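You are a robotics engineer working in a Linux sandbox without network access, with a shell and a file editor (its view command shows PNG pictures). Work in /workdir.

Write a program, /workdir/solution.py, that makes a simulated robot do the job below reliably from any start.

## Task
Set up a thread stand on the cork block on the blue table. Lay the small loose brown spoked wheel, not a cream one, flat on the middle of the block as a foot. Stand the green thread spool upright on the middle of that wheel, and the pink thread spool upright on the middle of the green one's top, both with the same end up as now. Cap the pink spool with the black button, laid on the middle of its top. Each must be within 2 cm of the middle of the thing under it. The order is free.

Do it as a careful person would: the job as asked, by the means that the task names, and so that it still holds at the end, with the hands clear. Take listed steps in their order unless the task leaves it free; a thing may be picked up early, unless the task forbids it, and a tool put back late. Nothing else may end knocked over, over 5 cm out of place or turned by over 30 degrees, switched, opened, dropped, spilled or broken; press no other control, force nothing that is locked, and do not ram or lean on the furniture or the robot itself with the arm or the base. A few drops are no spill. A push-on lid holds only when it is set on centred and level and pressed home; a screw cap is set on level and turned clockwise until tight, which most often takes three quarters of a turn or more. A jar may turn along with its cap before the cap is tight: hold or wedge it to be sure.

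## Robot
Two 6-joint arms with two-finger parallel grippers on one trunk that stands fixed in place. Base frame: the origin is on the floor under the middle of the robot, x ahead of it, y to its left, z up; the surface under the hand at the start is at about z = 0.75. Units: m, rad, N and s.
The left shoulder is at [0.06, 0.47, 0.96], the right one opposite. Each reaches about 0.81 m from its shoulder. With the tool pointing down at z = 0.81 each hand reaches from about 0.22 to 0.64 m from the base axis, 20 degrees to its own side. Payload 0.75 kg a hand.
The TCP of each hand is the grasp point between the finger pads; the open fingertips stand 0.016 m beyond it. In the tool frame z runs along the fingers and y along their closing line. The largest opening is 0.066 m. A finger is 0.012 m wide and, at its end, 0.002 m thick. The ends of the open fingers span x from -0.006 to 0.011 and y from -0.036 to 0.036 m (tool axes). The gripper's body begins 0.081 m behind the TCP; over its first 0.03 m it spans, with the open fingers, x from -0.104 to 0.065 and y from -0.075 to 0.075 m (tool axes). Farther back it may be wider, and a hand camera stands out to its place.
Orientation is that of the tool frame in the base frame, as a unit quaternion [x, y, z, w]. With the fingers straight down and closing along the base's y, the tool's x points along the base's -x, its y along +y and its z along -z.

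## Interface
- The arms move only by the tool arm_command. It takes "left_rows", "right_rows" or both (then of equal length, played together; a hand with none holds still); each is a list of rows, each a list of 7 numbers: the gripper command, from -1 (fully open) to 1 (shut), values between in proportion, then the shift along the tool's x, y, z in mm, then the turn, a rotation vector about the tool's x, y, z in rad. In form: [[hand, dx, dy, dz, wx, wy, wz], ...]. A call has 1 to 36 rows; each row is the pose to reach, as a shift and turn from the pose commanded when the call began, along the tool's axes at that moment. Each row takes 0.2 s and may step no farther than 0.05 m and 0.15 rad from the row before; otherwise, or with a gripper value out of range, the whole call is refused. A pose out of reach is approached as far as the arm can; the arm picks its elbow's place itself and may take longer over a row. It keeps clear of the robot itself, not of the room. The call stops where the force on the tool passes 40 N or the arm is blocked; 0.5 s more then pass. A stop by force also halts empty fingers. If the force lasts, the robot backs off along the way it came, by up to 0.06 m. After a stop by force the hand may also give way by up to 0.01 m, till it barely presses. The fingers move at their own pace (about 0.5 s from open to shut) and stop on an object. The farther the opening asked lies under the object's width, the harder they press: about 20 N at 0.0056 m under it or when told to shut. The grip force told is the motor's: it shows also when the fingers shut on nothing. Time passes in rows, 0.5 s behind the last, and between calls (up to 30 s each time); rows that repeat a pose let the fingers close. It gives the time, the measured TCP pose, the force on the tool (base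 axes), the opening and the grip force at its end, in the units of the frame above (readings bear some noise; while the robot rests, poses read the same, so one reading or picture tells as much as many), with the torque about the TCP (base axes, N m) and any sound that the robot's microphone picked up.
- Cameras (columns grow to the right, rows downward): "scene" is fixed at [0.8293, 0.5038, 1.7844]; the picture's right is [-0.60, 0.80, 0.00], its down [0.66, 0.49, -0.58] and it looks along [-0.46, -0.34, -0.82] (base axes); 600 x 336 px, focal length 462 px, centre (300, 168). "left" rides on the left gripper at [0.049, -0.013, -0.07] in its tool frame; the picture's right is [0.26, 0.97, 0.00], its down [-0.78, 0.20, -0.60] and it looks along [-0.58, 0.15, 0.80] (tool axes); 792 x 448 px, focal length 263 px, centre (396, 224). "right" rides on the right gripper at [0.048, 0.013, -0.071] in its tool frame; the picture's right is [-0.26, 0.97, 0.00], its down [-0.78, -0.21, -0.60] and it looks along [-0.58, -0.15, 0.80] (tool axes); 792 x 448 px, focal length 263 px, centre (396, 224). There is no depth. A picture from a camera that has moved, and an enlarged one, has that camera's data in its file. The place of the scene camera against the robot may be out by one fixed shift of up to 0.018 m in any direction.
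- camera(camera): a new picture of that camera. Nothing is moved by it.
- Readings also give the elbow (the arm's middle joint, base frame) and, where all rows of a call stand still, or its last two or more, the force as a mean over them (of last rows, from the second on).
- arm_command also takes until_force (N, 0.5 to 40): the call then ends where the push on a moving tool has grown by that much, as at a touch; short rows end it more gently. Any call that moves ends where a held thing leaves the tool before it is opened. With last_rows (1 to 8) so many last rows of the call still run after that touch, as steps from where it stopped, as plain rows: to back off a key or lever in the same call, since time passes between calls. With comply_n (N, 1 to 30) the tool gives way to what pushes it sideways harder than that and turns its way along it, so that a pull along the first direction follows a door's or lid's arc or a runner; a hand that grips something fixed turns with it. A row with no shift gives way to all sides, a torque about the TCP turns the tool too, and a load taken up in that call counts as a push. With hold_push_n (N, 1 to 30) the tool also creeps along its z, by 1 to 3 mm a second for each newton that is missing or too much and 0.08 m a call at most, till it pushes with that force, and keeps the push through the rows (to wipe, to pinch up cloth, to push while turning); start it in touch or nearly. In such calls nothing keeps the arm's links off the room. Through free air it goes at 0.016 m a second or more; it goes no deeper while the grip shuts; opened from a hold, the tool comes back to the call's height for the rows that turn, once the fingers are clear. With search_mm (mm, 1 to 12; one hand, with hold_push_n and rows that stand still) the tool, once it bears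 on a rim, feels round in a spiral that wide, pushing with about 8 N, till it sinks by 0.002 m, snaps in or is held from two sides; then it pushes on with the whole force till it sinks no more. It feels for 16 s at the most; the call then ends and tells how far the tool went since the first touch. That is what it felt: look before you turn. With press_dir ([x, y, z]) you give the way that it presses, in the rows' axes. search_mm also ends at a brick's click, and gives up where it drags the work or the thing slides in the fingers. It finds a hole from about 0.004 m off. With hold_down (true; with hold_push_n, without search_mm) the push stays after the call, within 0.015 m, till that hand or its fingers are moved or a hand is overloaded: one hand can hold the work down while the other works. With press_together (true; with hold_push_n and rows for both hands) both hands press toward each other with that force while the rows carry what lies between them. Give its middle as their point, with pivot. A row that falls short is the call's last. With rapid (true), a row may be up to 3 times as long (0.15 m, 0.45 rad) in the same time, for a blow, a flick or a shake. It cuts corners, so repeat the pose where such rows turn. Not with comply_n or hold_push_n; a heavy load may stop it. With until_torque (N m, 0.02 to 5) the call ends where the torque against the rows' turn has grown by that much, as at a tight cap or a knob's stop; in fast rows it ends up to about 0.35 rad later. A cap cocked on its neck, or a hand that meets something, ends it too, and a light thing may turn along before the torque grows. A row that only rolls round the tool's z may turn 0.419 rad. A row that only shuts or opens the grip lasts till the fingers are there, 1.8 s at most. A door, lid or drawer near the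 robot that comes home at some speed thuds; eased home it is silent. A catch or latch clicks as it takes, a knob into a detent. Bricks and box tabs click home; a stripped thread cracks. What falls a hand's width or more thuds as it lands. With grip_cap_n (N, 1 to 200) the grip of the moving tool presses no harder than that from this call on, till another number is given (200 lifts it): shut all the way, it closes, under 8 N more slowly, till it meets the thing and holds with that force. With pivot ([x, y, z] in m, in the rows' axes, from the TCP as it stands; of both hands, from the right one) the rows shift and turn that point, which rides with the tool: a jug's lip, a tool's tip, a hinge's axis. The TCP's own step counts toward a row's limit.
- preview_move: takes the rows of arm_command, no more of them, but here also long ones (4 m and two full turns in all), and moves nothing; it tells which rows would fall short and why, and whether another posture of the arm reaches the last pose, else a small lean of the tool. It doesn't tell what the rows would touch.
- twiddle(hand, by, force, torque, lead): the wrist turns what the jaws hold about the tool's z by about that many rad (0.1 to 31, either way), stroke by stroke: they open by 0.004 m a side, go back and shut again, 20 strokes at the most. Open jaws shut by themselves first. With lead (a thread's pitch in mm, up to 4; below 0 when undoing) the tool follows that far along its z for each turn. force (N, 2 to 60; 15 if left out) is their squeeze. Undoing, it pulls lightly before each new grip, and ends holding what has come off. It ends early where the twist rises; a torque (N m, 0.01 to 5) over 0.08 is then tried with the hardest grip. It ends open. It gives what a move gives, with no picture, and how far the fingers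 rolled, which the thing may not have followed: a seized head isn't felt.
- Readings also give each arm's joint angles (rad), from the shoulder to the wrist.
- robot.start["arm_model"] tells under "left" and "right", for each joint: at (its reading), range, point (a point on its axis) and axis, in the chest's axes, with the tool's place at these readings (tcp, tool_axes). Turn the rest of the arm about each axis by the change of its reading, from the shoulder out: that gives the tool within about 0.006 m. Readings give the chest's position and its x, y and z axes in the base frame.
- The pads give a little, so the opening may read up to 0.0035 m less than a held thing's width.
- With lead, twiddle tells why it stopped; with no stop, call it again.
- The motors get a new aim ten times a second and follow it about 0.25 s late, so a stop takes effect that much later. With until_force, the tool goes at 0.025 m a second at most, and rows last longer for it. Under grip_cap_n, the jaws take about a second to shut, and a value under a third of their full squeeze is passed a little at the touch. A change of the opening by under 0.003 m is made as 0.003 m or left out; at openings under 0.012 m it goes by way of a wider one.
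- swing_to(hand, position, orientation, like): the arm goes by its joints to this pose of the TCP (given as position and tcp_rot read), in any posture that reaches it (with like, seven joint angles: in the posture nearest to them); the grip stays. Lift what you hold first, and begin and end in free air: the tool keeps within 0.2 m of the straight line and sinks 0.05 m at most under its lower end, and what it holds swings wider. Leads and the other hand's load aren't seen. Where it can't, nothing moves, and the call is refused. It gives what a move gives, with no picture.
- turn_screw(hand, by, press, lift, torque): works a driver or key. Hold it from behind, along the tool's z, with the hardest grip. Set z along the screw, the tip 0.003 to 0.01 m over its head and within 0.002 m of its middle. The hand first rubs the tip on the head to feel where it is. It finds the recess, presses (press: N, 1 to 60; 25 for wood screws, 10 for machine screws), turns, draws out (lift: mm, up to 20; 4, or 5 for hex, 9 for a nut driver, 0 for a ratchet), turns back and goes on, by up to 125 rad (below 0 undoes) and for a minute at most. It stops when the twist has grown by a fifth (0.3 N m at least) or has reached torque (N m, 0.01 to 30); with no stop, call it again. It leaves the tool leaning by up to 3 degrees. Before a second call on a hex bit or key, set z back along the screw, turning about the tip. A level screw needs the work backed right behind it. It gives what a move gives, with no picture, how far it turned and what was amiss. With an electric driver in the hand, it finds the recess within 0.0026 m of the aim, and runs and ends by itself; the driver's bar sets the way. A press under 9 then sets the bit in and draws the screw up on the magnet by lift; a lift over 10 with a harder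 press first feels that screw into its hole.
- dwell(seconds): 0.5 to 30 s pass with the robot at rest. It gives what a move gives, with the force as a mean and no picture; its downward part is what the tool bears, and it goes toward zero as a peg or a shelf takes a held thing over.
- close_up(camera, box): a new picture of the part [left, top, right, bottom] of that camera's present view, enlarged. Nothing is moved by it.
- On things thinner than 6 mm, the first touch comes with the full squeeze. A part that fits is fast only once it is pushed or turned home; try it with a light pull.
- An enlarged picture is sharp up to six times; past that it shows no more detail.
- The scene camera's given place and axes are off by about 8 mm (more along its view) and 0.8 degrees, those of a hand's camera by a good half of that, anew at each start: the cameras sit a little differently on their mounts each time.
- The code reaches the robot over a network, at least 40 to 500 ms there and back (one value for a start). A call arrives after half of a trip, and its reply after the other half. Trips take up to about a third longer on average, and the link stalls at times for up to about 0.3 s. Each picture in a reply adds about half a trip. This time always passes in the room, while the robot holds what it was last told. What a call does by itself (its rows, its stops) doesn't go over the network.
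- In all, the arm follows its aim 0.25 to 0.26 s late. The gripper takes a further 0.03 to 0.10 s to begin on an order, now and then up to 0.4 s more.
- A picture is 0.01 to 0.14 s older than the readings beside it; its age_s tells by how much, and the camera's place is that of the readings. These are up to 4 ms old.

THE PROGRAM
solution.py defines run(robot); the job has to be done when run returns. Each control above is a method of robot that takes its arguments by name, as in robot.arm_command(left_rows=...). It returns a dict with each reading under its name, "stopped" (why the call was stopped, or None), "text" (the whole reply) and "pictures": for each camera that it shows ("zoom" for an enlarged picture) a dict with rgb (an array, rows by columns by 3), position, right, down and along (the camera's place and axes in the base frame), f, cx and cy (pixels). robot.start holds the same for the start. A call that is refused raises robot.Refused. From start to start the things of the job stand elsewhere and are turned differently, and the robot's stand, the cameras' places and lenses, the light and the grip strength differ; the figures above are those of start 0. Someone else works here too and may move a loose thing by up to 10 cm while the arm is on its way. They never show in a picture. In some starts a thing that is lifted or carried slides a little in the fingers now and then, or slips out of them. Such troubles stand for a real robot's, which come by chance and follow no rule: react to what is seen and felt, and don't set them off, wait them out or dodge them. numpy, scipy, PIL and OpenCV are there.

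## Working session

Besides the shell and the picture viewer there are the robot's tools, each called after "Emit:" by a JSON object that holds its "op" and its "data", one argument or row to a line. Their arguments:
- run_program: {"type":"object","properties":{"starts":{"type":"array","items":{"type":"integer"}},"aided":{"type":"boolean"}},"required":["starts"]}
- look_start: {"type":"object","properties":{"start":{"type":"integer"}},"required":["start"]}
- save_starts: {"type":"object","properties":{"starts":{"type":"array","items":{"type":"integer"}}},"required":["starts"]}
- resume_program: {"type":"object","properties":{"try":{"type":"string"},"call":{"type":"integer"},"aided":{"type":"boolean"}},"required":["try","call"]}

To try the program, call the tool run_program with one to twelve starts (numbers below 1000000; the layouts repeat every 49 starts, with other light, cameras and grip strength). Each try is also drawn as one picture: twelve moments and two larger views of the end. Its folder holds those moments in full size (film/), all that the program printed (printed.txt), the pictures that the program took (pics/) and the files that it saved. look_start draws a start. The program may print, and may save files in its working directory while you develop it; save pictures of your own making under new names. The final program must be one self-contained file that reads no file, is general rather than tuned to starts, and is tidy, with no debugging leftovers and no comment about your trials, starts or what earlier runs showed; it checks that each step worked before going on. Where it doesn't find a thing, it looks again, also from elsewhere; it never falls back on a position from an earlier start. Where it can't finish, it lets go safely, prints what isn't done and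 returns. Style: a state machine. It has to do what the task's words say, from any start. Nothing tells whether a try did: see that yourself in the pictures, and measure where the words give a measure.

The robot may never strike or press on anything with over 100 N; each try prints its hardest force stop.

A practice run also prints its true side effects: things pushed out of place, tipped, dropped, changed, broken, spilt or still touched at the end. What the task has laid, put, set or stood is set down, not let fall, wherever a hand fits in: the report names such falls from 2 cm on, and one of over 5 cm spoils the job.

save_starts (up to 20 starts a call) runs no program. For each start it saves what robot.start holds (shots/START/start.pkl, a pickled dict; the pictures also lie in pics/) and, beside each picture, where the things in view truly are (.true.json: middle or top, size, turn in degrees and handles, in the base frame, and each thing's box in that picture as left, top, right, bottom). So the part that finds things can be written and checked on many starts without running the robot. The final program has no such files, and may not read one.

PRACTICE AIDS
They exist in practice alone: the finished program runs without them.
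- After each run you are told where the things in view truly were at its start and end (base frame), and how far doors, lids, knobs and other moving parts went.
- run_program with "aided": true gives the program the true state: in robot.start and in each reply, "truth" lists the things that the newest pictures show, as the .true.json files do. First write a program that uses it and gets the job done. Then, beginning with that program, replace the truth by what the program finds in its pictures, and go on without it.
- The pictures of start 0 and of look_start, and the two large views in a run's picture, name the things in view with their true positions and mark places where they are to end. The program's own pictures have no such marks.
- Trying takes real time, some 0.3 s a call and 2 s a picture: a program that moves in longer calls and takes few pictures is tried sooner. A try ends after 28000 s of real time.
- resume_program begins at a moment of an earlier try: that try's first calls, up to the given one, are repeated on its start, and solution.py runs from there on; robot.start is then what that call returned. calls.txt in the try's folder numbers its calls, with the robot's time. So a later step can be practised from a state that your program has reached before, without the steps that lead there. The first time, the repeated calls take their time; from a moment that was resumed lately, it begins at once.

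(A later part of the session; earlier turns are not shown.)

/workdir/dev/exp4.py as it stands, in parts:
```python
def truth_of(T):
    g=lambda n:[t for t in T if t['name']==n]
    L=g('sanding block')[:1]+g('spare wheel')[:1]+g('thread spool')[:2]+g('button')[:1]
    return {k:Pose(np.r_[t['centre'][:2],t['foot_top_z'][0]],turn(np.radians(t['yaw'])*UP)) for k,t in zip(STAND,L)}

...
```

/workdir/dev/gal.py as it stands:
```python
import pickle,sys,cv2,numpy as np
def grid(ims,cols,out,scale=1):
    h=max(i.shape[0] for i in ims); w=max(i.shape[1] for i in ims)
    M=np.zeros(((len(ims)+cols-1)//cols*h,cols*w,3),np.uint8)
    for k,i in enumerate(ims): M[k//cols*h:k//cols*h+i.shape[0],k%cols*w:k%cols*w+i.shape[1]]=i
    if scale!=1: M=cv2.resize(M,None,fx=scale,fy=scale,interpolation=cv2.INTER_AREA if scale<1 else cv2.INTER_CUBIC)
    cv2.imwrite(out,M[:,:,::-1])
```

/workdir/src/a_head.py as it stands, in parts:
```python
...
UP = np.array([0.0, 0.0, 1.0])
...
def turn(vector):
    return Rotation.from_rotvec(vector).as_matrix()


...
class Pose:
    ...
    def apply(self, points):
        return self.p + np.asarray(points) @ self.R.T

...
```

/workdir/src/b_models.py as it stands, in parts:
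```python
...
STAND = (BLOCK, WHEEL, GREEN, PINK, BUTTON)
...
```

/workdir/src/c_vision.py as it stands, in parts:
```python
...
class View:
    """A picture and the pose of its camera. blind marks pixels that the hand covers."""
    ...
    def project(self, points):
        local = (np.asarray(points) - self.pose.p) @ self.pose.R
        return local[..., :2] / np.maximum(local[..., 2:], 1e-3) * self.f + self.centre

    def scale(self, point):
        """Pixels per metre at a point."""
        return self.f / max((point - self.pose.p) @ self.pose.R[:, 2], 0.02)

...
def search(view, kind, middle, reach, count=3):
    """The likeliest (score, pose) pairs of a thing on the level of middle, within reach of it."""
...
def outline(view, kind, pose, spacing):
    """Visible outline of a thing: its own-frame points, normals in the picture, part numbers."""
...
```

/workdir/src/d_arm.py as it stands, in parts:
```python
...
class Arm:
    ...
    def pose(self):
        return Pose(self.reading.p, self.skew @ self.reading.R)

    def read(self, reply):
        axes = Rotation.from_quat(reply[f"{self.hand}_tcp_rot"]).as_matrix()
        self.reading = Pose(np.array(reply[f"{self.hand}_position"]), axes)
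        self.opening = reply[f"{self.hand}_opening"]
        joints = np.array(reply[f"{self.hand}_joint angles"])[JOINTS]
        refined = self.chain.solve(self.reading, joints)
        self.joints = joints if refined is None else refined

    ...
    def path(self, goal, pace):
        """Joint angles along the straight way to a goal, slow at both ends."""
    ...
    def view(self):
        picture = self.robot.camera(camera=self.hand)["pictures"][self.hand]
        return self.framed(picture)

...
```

View /workdir/runs/007_start0/film.png

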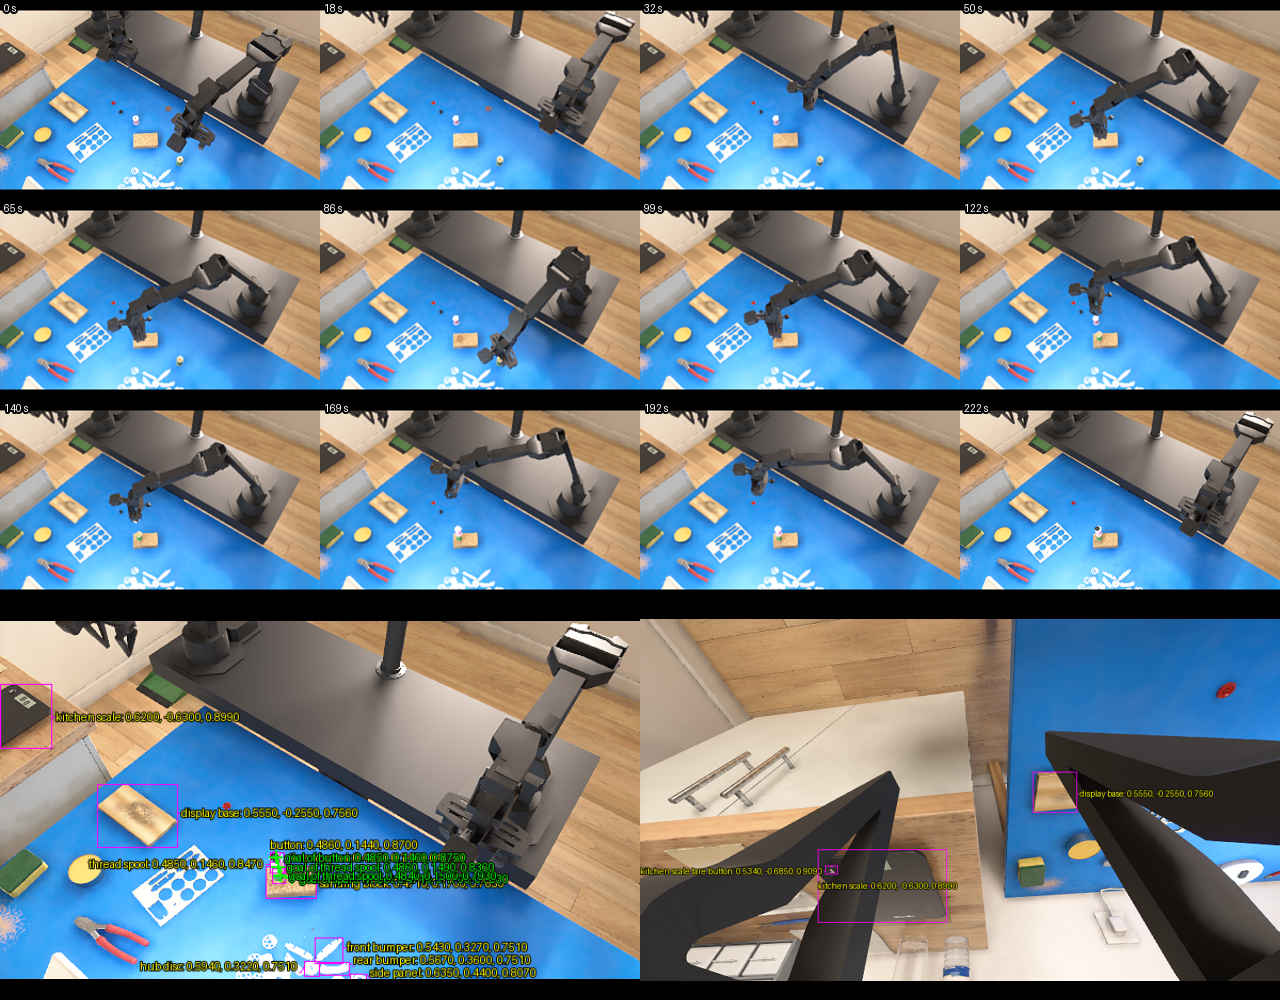

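```bash
cd /workdir && cat > dev/lib.py <<'EOF'
import glob,pickle,json,sys,time
for _f in sorted(glob.glob('/workdir/src/*.py')): exec(compile(open(_f).read(),_f,'exec'))
sys.path.insert(0,'/workdir/dev')
from gal import grid
np.set_printoptions(precision=2,suppress=True,linewidth=190)
KINDS={k.name:k for k in STAND}
def draw(view,kind,pose,im=None,col=(255,255,0),sp=5):
    im=view.rgb.copy() if im is None else im
    pts,n,o=outline(view,kind,pose,sp)
    for u in view.project(pose.apply(pts)): cv2.circle(im,(int(u[0]*16-8),int(u[1]*16-8)),14,col,-1,cv2.LINE_AA,4)
    return im
def crop(im,uv,r=150):
    im=cv2.copyMakeBorder(im,r,r,r,r,0); u,v=np.clip(uv,0,[im.shape[1]-2*r,im.shape[0]-2*r]).astype(int); return im[v:v+2*r,u:u+2*r].copy()
def truth(r):
    T=r['truth'] if 'truth' in r else r['things']; g=lambda n:[t for t in T if t['name']==n]
    L=g('sanding block')[:1]+g('spare wheel')[:1]+g('thread spool')[:2]+g('button')[:1]
    return {k:Pose(np.r_[t['centre'][:2],t['foot_top_z'][0]],turn(np.radians(t['yaw'])*UP)) for k,t in zip(STAND,L)}
def unpack(d):
    v=View(dict(rgb=cv2.imdecode(d['png'],1),f=d['f'],cx=d['c'][0],cy=d['c'][1]),Pose(d['p'],d['R']))
    v.blind=cv2.imdecode(d['blind'],0); return v
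def load(run): return pickle.load(open(glob.glob(f'/workdir/runs/{run}/log.pkl')[-1],'rb'))
def label(im,t):
    cv2.putText(im,t,(3,14),0,0.45,(0,0,0),3,cv2.LINE_AA); cv2.putText(im,t,(3,14),0,0.45,(255,255,255),1,cv2.LINE_AA); return im
def tile(v,k,pose,text,size=300,guess=None):
    im=v.rgb.copy(); im[v.blind>0]=im[v.blind>0]*0.7+[50,0,0]
    if guess is not None: draw(v,k,guess,im,(255,0,255),9)
    draw(v,k,pose,im)
    c=pose.p+pose.R[:,2]*k.height/2; r=int(np.clip(v.scale(c)*max(k.radius*1.5,k.height*0.8),40,300))
    return label(cv2.resize(crop(im,v.project(c),r),(size,size),interpolation=cv2.INTER_AREA if 2*r>size else cv2.INTER_CUBIC),text)
EOF
cat > dev/show.py <<'EOF'
from lib import *
import re
ims=[]
for run in sys.argv[1].split(','):
  L=load(run)
  for i,f in enumerate(L['fits']):
    t=f"{i} {f['tag']} | {f['kind']}"
    if re.search(sys.argv[2],t) and 'png' in f['view'] and f['kind'] in KINDS:
        ims.append(tile(unpack(f['view']),KINDS[f['kind']],Pose(*f['pose']),f"{i} {f['tag'][:26]} q{f['q']:.2f}",int(sys.argv[4]) if len(sys.argv)>4 else 300))
print(len(ims)); grid(ims[:30],int(sys.argv[3]) if len(sys.argv)>3 else 5,'/workdir/view/m0.png')
EOF
cd dev && python show.py 007_start0 '(carry|over|set|retreat) (brown|green)' 6 270
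```

```text
25
```

View /workdir/view/m0.png

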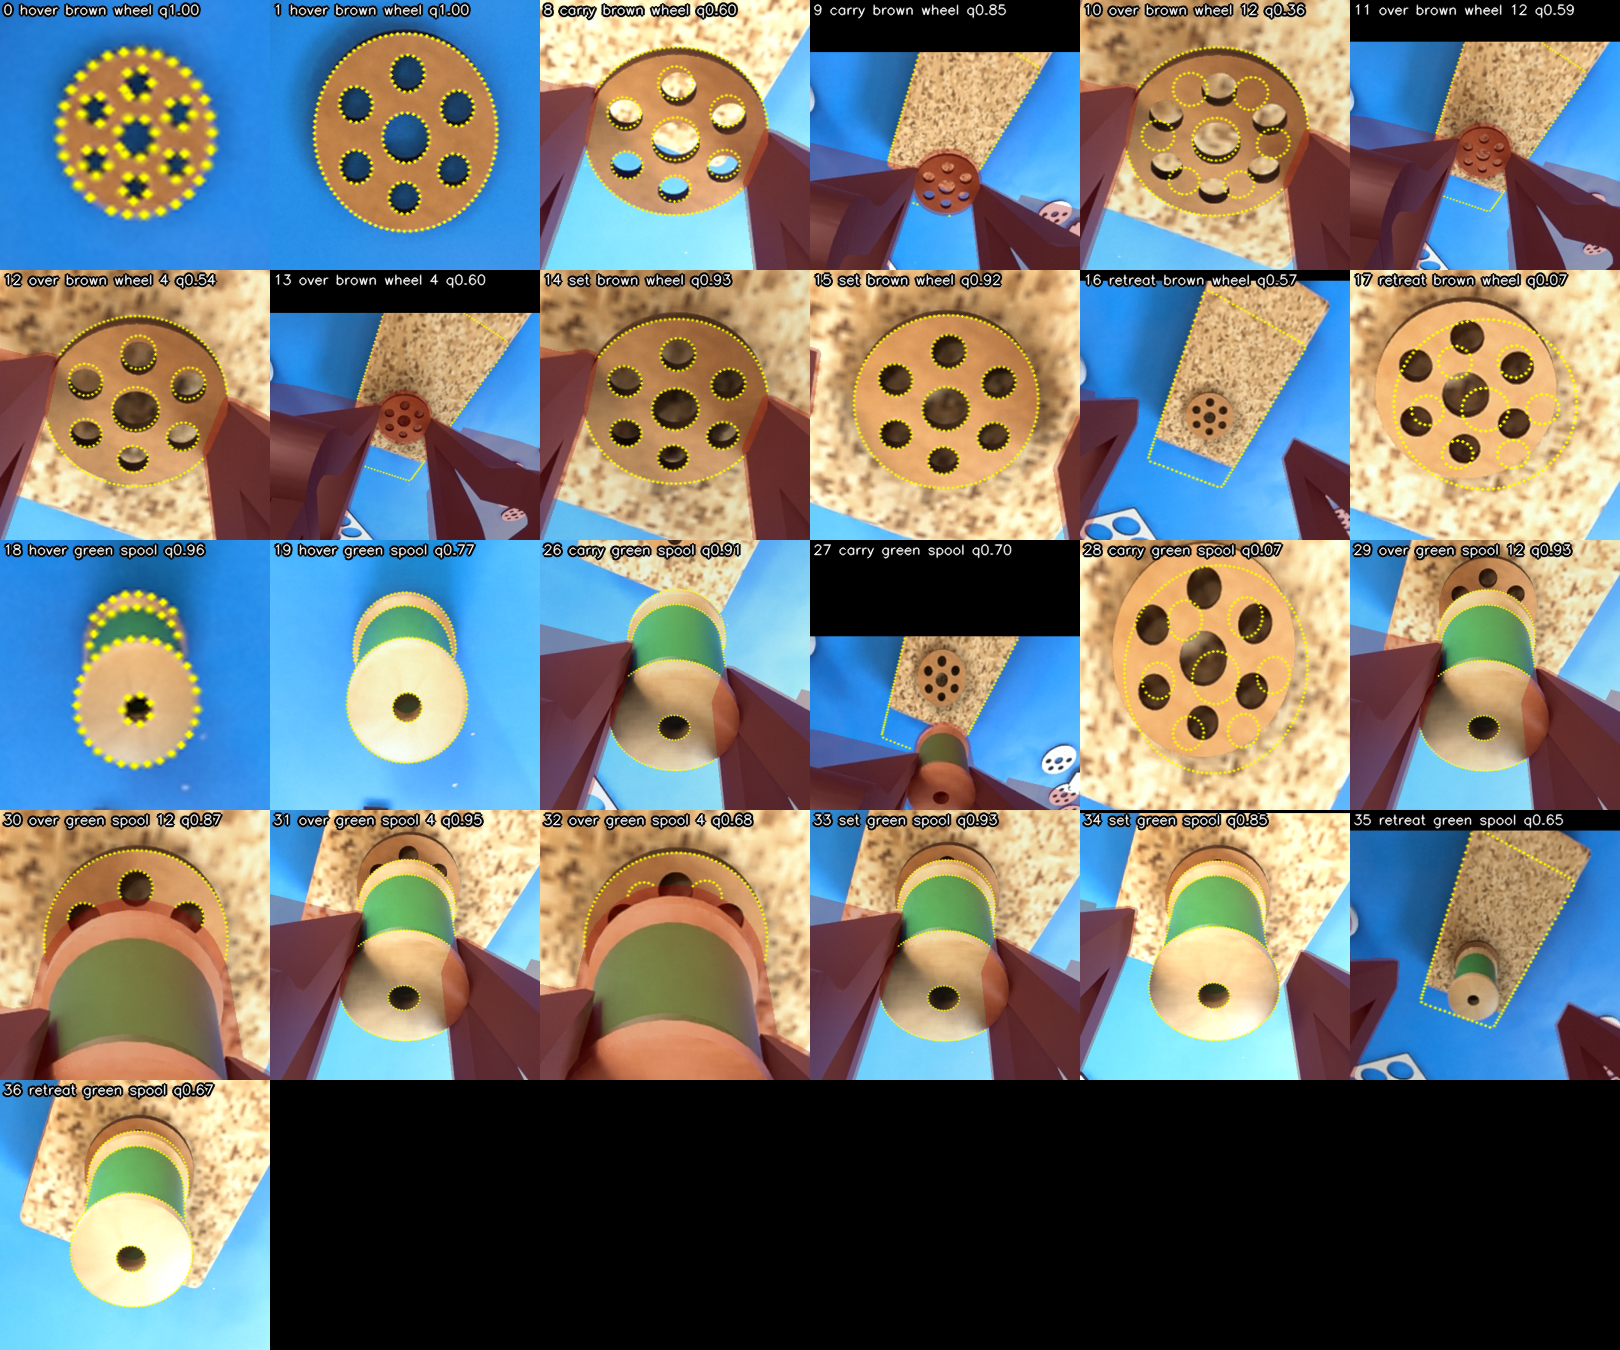

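```bash
cd /workdir/dev && python show.py 007_start0 'black button$' 5 320
```

```text
14
```

View /workdir/view/m0.png

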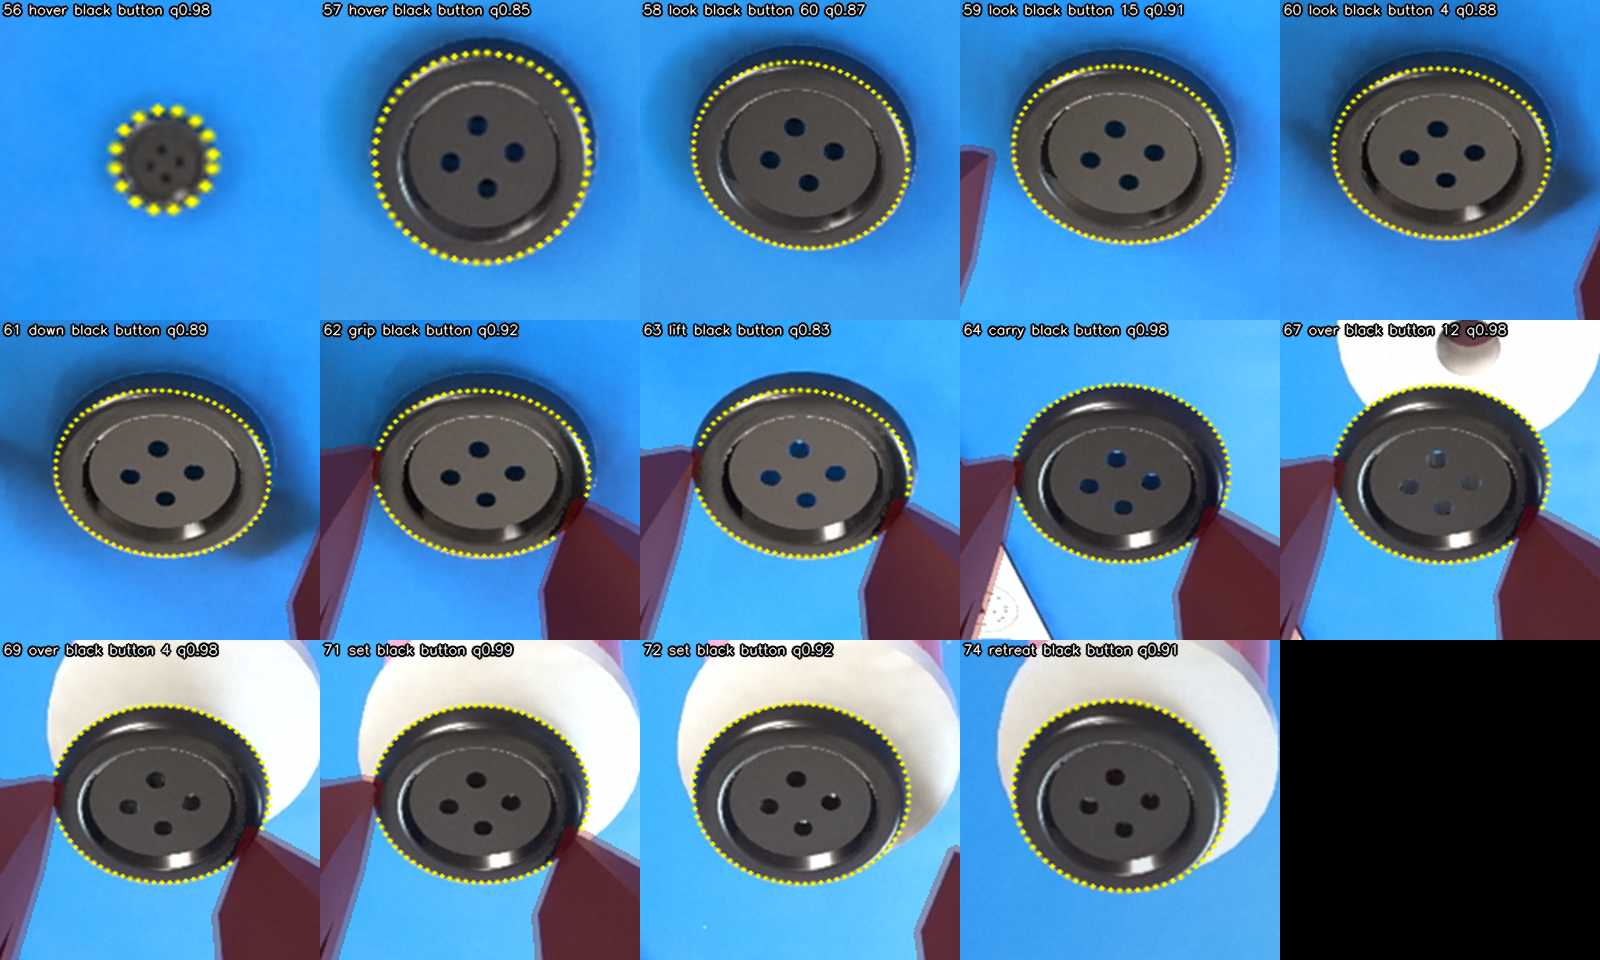

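```bash
cd /workdir/dev && cat > mv.py <<'EOF'
from lib import *
np.set_printoptions(precision=0,suppress=True,linewidth=200,formatter={'float':lambda x:'%4.0f'%x})
L=load(sys.argv[1])
for m in L['moves'][int(sys.argv[2]):int(sys.argv[3])]:
    lead=m['band'][:,0]+m['sense']*m['band'][:,1]
    j=[0,1,2,4]
    print('%-22s'%m['tag'][:22],m['hand'][0],'dq',(m['qg']-m['q'])[j]*1000,'err',(m['qe']-m['qg'])[j]*1000,'edge',((lead+m['qg']-m['qe'])*1000)[j],'s',m['sense'][j].astype(int),'pe',(m['pe']-m['goal'])*1000,'T' if m['touch'] else '')
EOF
python mv.py 007_start0 4 60
```

```text
hover brown wheel      l dq [1018  423   36 -579] err [   1    2   -3  -11] edge [   2    7  -10    2] s [ 1  1 -1 -1] pe [   4   -1    0] 
look brown wheel 60    l dq [ -36  125   47 -153] err [  -1   -1    2    6] edge [   1    8    4   -4] s [-1  1  1 -1] pe [  -0    2   -0] 
look brown wheel 15    l dq [  -9  126   -6 -123] err [   0    3   -9    5] edge [   1    5   -2   -8] s [-1  1 -1 -1] pe [   2   -2    1] 
look brown wheel 4     l dq [  -3   29    4  -31] err [   2   -4    5   -6] edge [  -1   10    0   -1] s [-1  1  1 -1] pe [   0    1    1] 
down brown wheel       l dq [  -2   23   -6  -13] err [  -1  -11    3    5] edge [   1   20   -6   -9] s [-1  1 -1 -1] pe [   0    0    4] T
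lift brown wheel       l dq [  -0  -67   -6   72] err [  -2   12    3    4] edge [   3  -25   -6    4] s [ 0 -1 -1  1] pe [  -1    4   -5] 
carry brown wheel      l dq [  -0 -142  -38  179] err [   1   -3    4   -1] edge [   0  -22   -9    5] s [ 0 -1 -1  1] pe [  -1    1   -0] 
carry brown wheel      l dq [-352  452 -775  332] err [  -1    6  -12    9] edge [   0    2    3   -4] s [-1  1 -1  1] pe [  -0   -2    0] 
over brown wheel 12    l dq [   7  102  -63   32] err [   1   -2    3   -1] edge [   1    4   -1   -3] s [ 1  1 -1  1] pe [  -1   -1    0] 
over brown wheel 4     l dq [   0   15    0  -15] err [  -0   -0   -0    3] edge [   1    4    1   -8] s [ 0  1  0 -1] pe [  -1   -0    0] 
set brown wheel        l dq [ -10   28  -39   37] err [   1   -2   -2    0] edge [  -1    6    1   -4] s [-1  1 -1  1] pe [  -0   -2    2] T
retreat brown wheel    l dq [  -3  -60  -28   88] err [   2   11    4   -4] edge [  -2  -33   -5    0] s [-1 -1 -1  1] pe [  -2    1   -7] 
retreat brown wheel    l dq [  -2  -82   83   -0] err [   2    3   -7   -1] edge [  -4  -36    9    1] s [-1 -1  1  1] pe [   1   -3    0] 
retreat brown wheel    l dq [   0   -7   -7   13] err [   0    0   -1   -2] edge [  -1  -36   -4    3] s [ 0 -1 -1  1] pe [  -0   -2    0] 
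hover green spool      l dq [-335 -427  651 -319] err [   2  -17    7   -7] edge [  -5  -18    1   -0] s [-1 -1  1 -1] pe [  -0   -2    5] 
look green spool 60    l dq [ -20   65   41 -113] err [  -1   -3   -6    4] edge [  -4   10    8   -4] s [-1  1  1 -1] pe [   1   -1    3] 
look green spool 30    l dq [  -5   74   12  -81] err [  -4   -4    3    1] edge [  -0   14    4   -5] s [-1  1  1 -1] pe [  -1    0    1] 
look green spool 4     l dq [   3   69   -4  -66] err [  -1    4   -1    3] edge [   3    9   -3   -7] s [ 1  1 -1 -1] pe [  -0    1   -1] 
down green spool       l dq [   1    7    1  -13] err [  -0    2   -0    2] edge [   3    8    5   -9] s [ 1  1  1 -1] pe [  -1   -1   -1] 
lift green spool       l dq [  -0  -57  -11   67] err [  -0    6   -0   -4] edge [   1  -26   -3    5] s [ 0 -1 -1  1] pe [   0    0   -2] 
carry green spool      l dq [  -0 -112  -49  160] err [  -0   -3    4   -1] edge [   1  -22   -7    6] s [ 0 -1 -1  1] pe [  -1    1    0] 
carry green spool      l dq [ 361  409 -699  266] err [  -1    2   -3    3] edge [   4    8   -3    2] s [ 1  1 -1  1] pe [   1    2   -0] 
over green spool 12    l dq [  -6   -3  119  -77] err [   1    3   -4    1] edge [  -2    5    8   -9] s [-1  1  1 -1] pe [   0   -1   -0] 
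over green spool 4     l dq [  -1    9   11  -20] err [   1    0    1   -5] edge [  -3    6    7   -4] s [-1  1  1 -1] pe [   0   -0   -0] 
set green spool        l dq [  -1    6    2   -4] err [   0   -3    4   -2] edge [  -3    8    3   -4] s [-1  1  1 -1] pe [  -1    0    0] T
retreat green spool    l dq [  -1  -71  -11   82] err [  -1   13   -1    2] edge [  -2  -36   -3    1] s [-1 -1 -1  1] pe [  -1    1   -6] 
retreat green spool    l dq [  -2  -84   79    5] err [  -3   -6    4   -3] edge [   0  -30    3    4] s [-1 -1  1  1] pe [   0    1    2] 
retreat green spool    l dq [  -0  -10  -13   23] err [   1    3   -2    1] edge [   1  -34   -2    3] s [ 0 -1 -1  1] pe [  -0   -0   -1] 
hover pink spool       l dq [ 211   43  -48  -29] err [   4   -0    5    0] edge [   0    5   -7    3] s [ 1  1 -1  1] pe [  -1    1   -2] 
look pink spool 60     l dq [ -10   37   29  -72] err [   1    4   -6    1] edge [  -3    1    9   -6] s [-1  1  1 -1] pe [  -0   -2   -0] 
look pink spool 30     l dq [  -1   53    9  -60] err [  -2    0   -4    3] edge [  -0    2   12   -9] s [-1  1  1 -1] pe [   2    1    1] 
look pink spool 4      l dq [   2   54   -3  -49] err [  -1   -2   -5    3] edge [   3    4    0  -11] s [ 1  1 -1 -1] pe [   1   -1    2] 
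down pink spool        l dq [   3   11    1   -9] err [  -0   -0    6   -4] edge [   3    4    6   -6] s [ 1  1  1 -1] pe [  -1    1   -1] 
lift pink spool        l dq [  -0  -42  -12   55] err [  -0    8   -2    6] edge [   1  -41    1   -4] s [ 0 -1 -1  1] pe [  -1    2   -4] 
carry pink spool       l dq [  -0 -111  -99  209] err [   2   -6   10   -6] edge [  -1  -35   -9    3] s [ 0 -1 -1  1] pe [  -1    0    0] 
carry pink spool       l dq [-200   95 -186   99] err [   3   -5   -7    8] edge [  -3    9   -1   -5] s [-1  1 -1  1] pe [  -1   -2    5] 
over pink spool 12     l dq [   4  -72  226 -157] err [   2    1    2   -6] edge [  -0  -35    5   -2] s [ 1 -1  1 -1] pe [  -0   -1   -1] 
over pink spool 4      l dq [  -2    9    9  -14] err [   0    0   -1    4] edge [  -3    8    6   -8] s [-1  1  1 -1] pe [  -1   -0    0] 
set pink spool         l dq [  -0    5    6  -14] err [  -1    3  -11   10] edge [  -1    5   17  -17] s [ 0  1  1 -1] pe [   1   -1    2] T
retreat pink spool     l dq [  -1  -59  -33   92] err [   1    1   -3   -4] edge [  -4  -36    2    1] s [-1 -1 -1  1] pe [   1   -1    1] 
retreat pink spool     l dq [  -1  -81   70   11] err [   0   -2    0    1] edge [  -5  -34    6   -1] s [-1 -1  1  1] pe [  -1   -0    1] 
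retreat pink spool     l dq [   0   -4  -10   14] err [   1   -4   10   -5] edge [  -3  -31   -8    4] s [ 0 -1 -1  1] pe [  -2    0   -1] 
hover black button     l dq [ 303  -16  118 -378] err [  -0    5   -4   -0] edge [  -0    4   -2   -6] s [ 1  1 -1 -1] pe [   2   -0   -1] 
look black button 60   l dq [ -23  283 -152 -105] err [  -1    3   -3    8] edge [  -4    1    1  -13] s [-1  1 -1 -1] pe [   0    2   -2] 
look black button 15   l dq [  10  136 -139   14] err [  -5    2   -4    2] edge [   5   -1    4   -2] s [ 1  1 -1  1] pe [   2    1   -0] 
look black button 4    l dq [  18   26  -22   -2] err [  -1    3   -7    6] edge [   5   -4   11  -19] s [ 1  1 -1 -1] pe [   1   -0    0] 
down black button      l dq [   2   12   -1  -11] err [  -0   -9    0   -0] edge [   5    6    7  -17] s [ 1  1 -1 -1] pe [   1   -1    5] T
lift black button      l dq [  -0  -44   -4   47] err [  -0    9    6   -4] edge [   1  -43    2    3] s [ 0 -1 -1  1] pe [  -2    2   -7] 
carry black button     l dq [  -0 -152 -168  319] err [   2   -5   10   -4] edge [  -2  -38   -7    6] s [ 0 -1 -1  1] pe [  -1    1   -0] 
carry black button     l dq [-285 -283  482 -227] err [   1   -6    2   -5] edge [  -4  -33    4  -11] s [-1 -1  1 -1] pe [  -1   -3    3] 
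over black button 12   l dq [ -14   35   38  -23] err [  -0   -6   -3   -4] edge [  -4    5    7   -7] s [-1  1  1 -1] pe [   1   -2    4] 
over black button 4    l dq [   1   16   14  -17] err [   3   -4    3   -5] edge [   1    9    4   -3] s [ 1  1  1 -1] pe [  -0   -1    1] 
set black button       l dq [  -3    8    2   -5] err [  -0   -2   -1    1] edge [  -4    9    6   -6] s [-1  1  1 -1] pe [   0   -0    1] T
retreat black button   l dq [  -0  -90   17   73] err [  -0   -4    2    4] edge [  -1  -29    2    4] s [ 0 -1  1  1] pe [  -1    1    1] 
retreat black button   l dq [  -1  -90   76   14] err [  -0    1   -4    3] edge [  -1  -30    7    1] s [ 0 -1  1  1] pe [   0   -1    1] 
retreat black button   l dq [   0   -5  -10   15] err [  -1   -3    3   -2] edge [  -1  -27   -8    4] s [ 0 -1 -1  1] pe [  -0   -0    1] 
```

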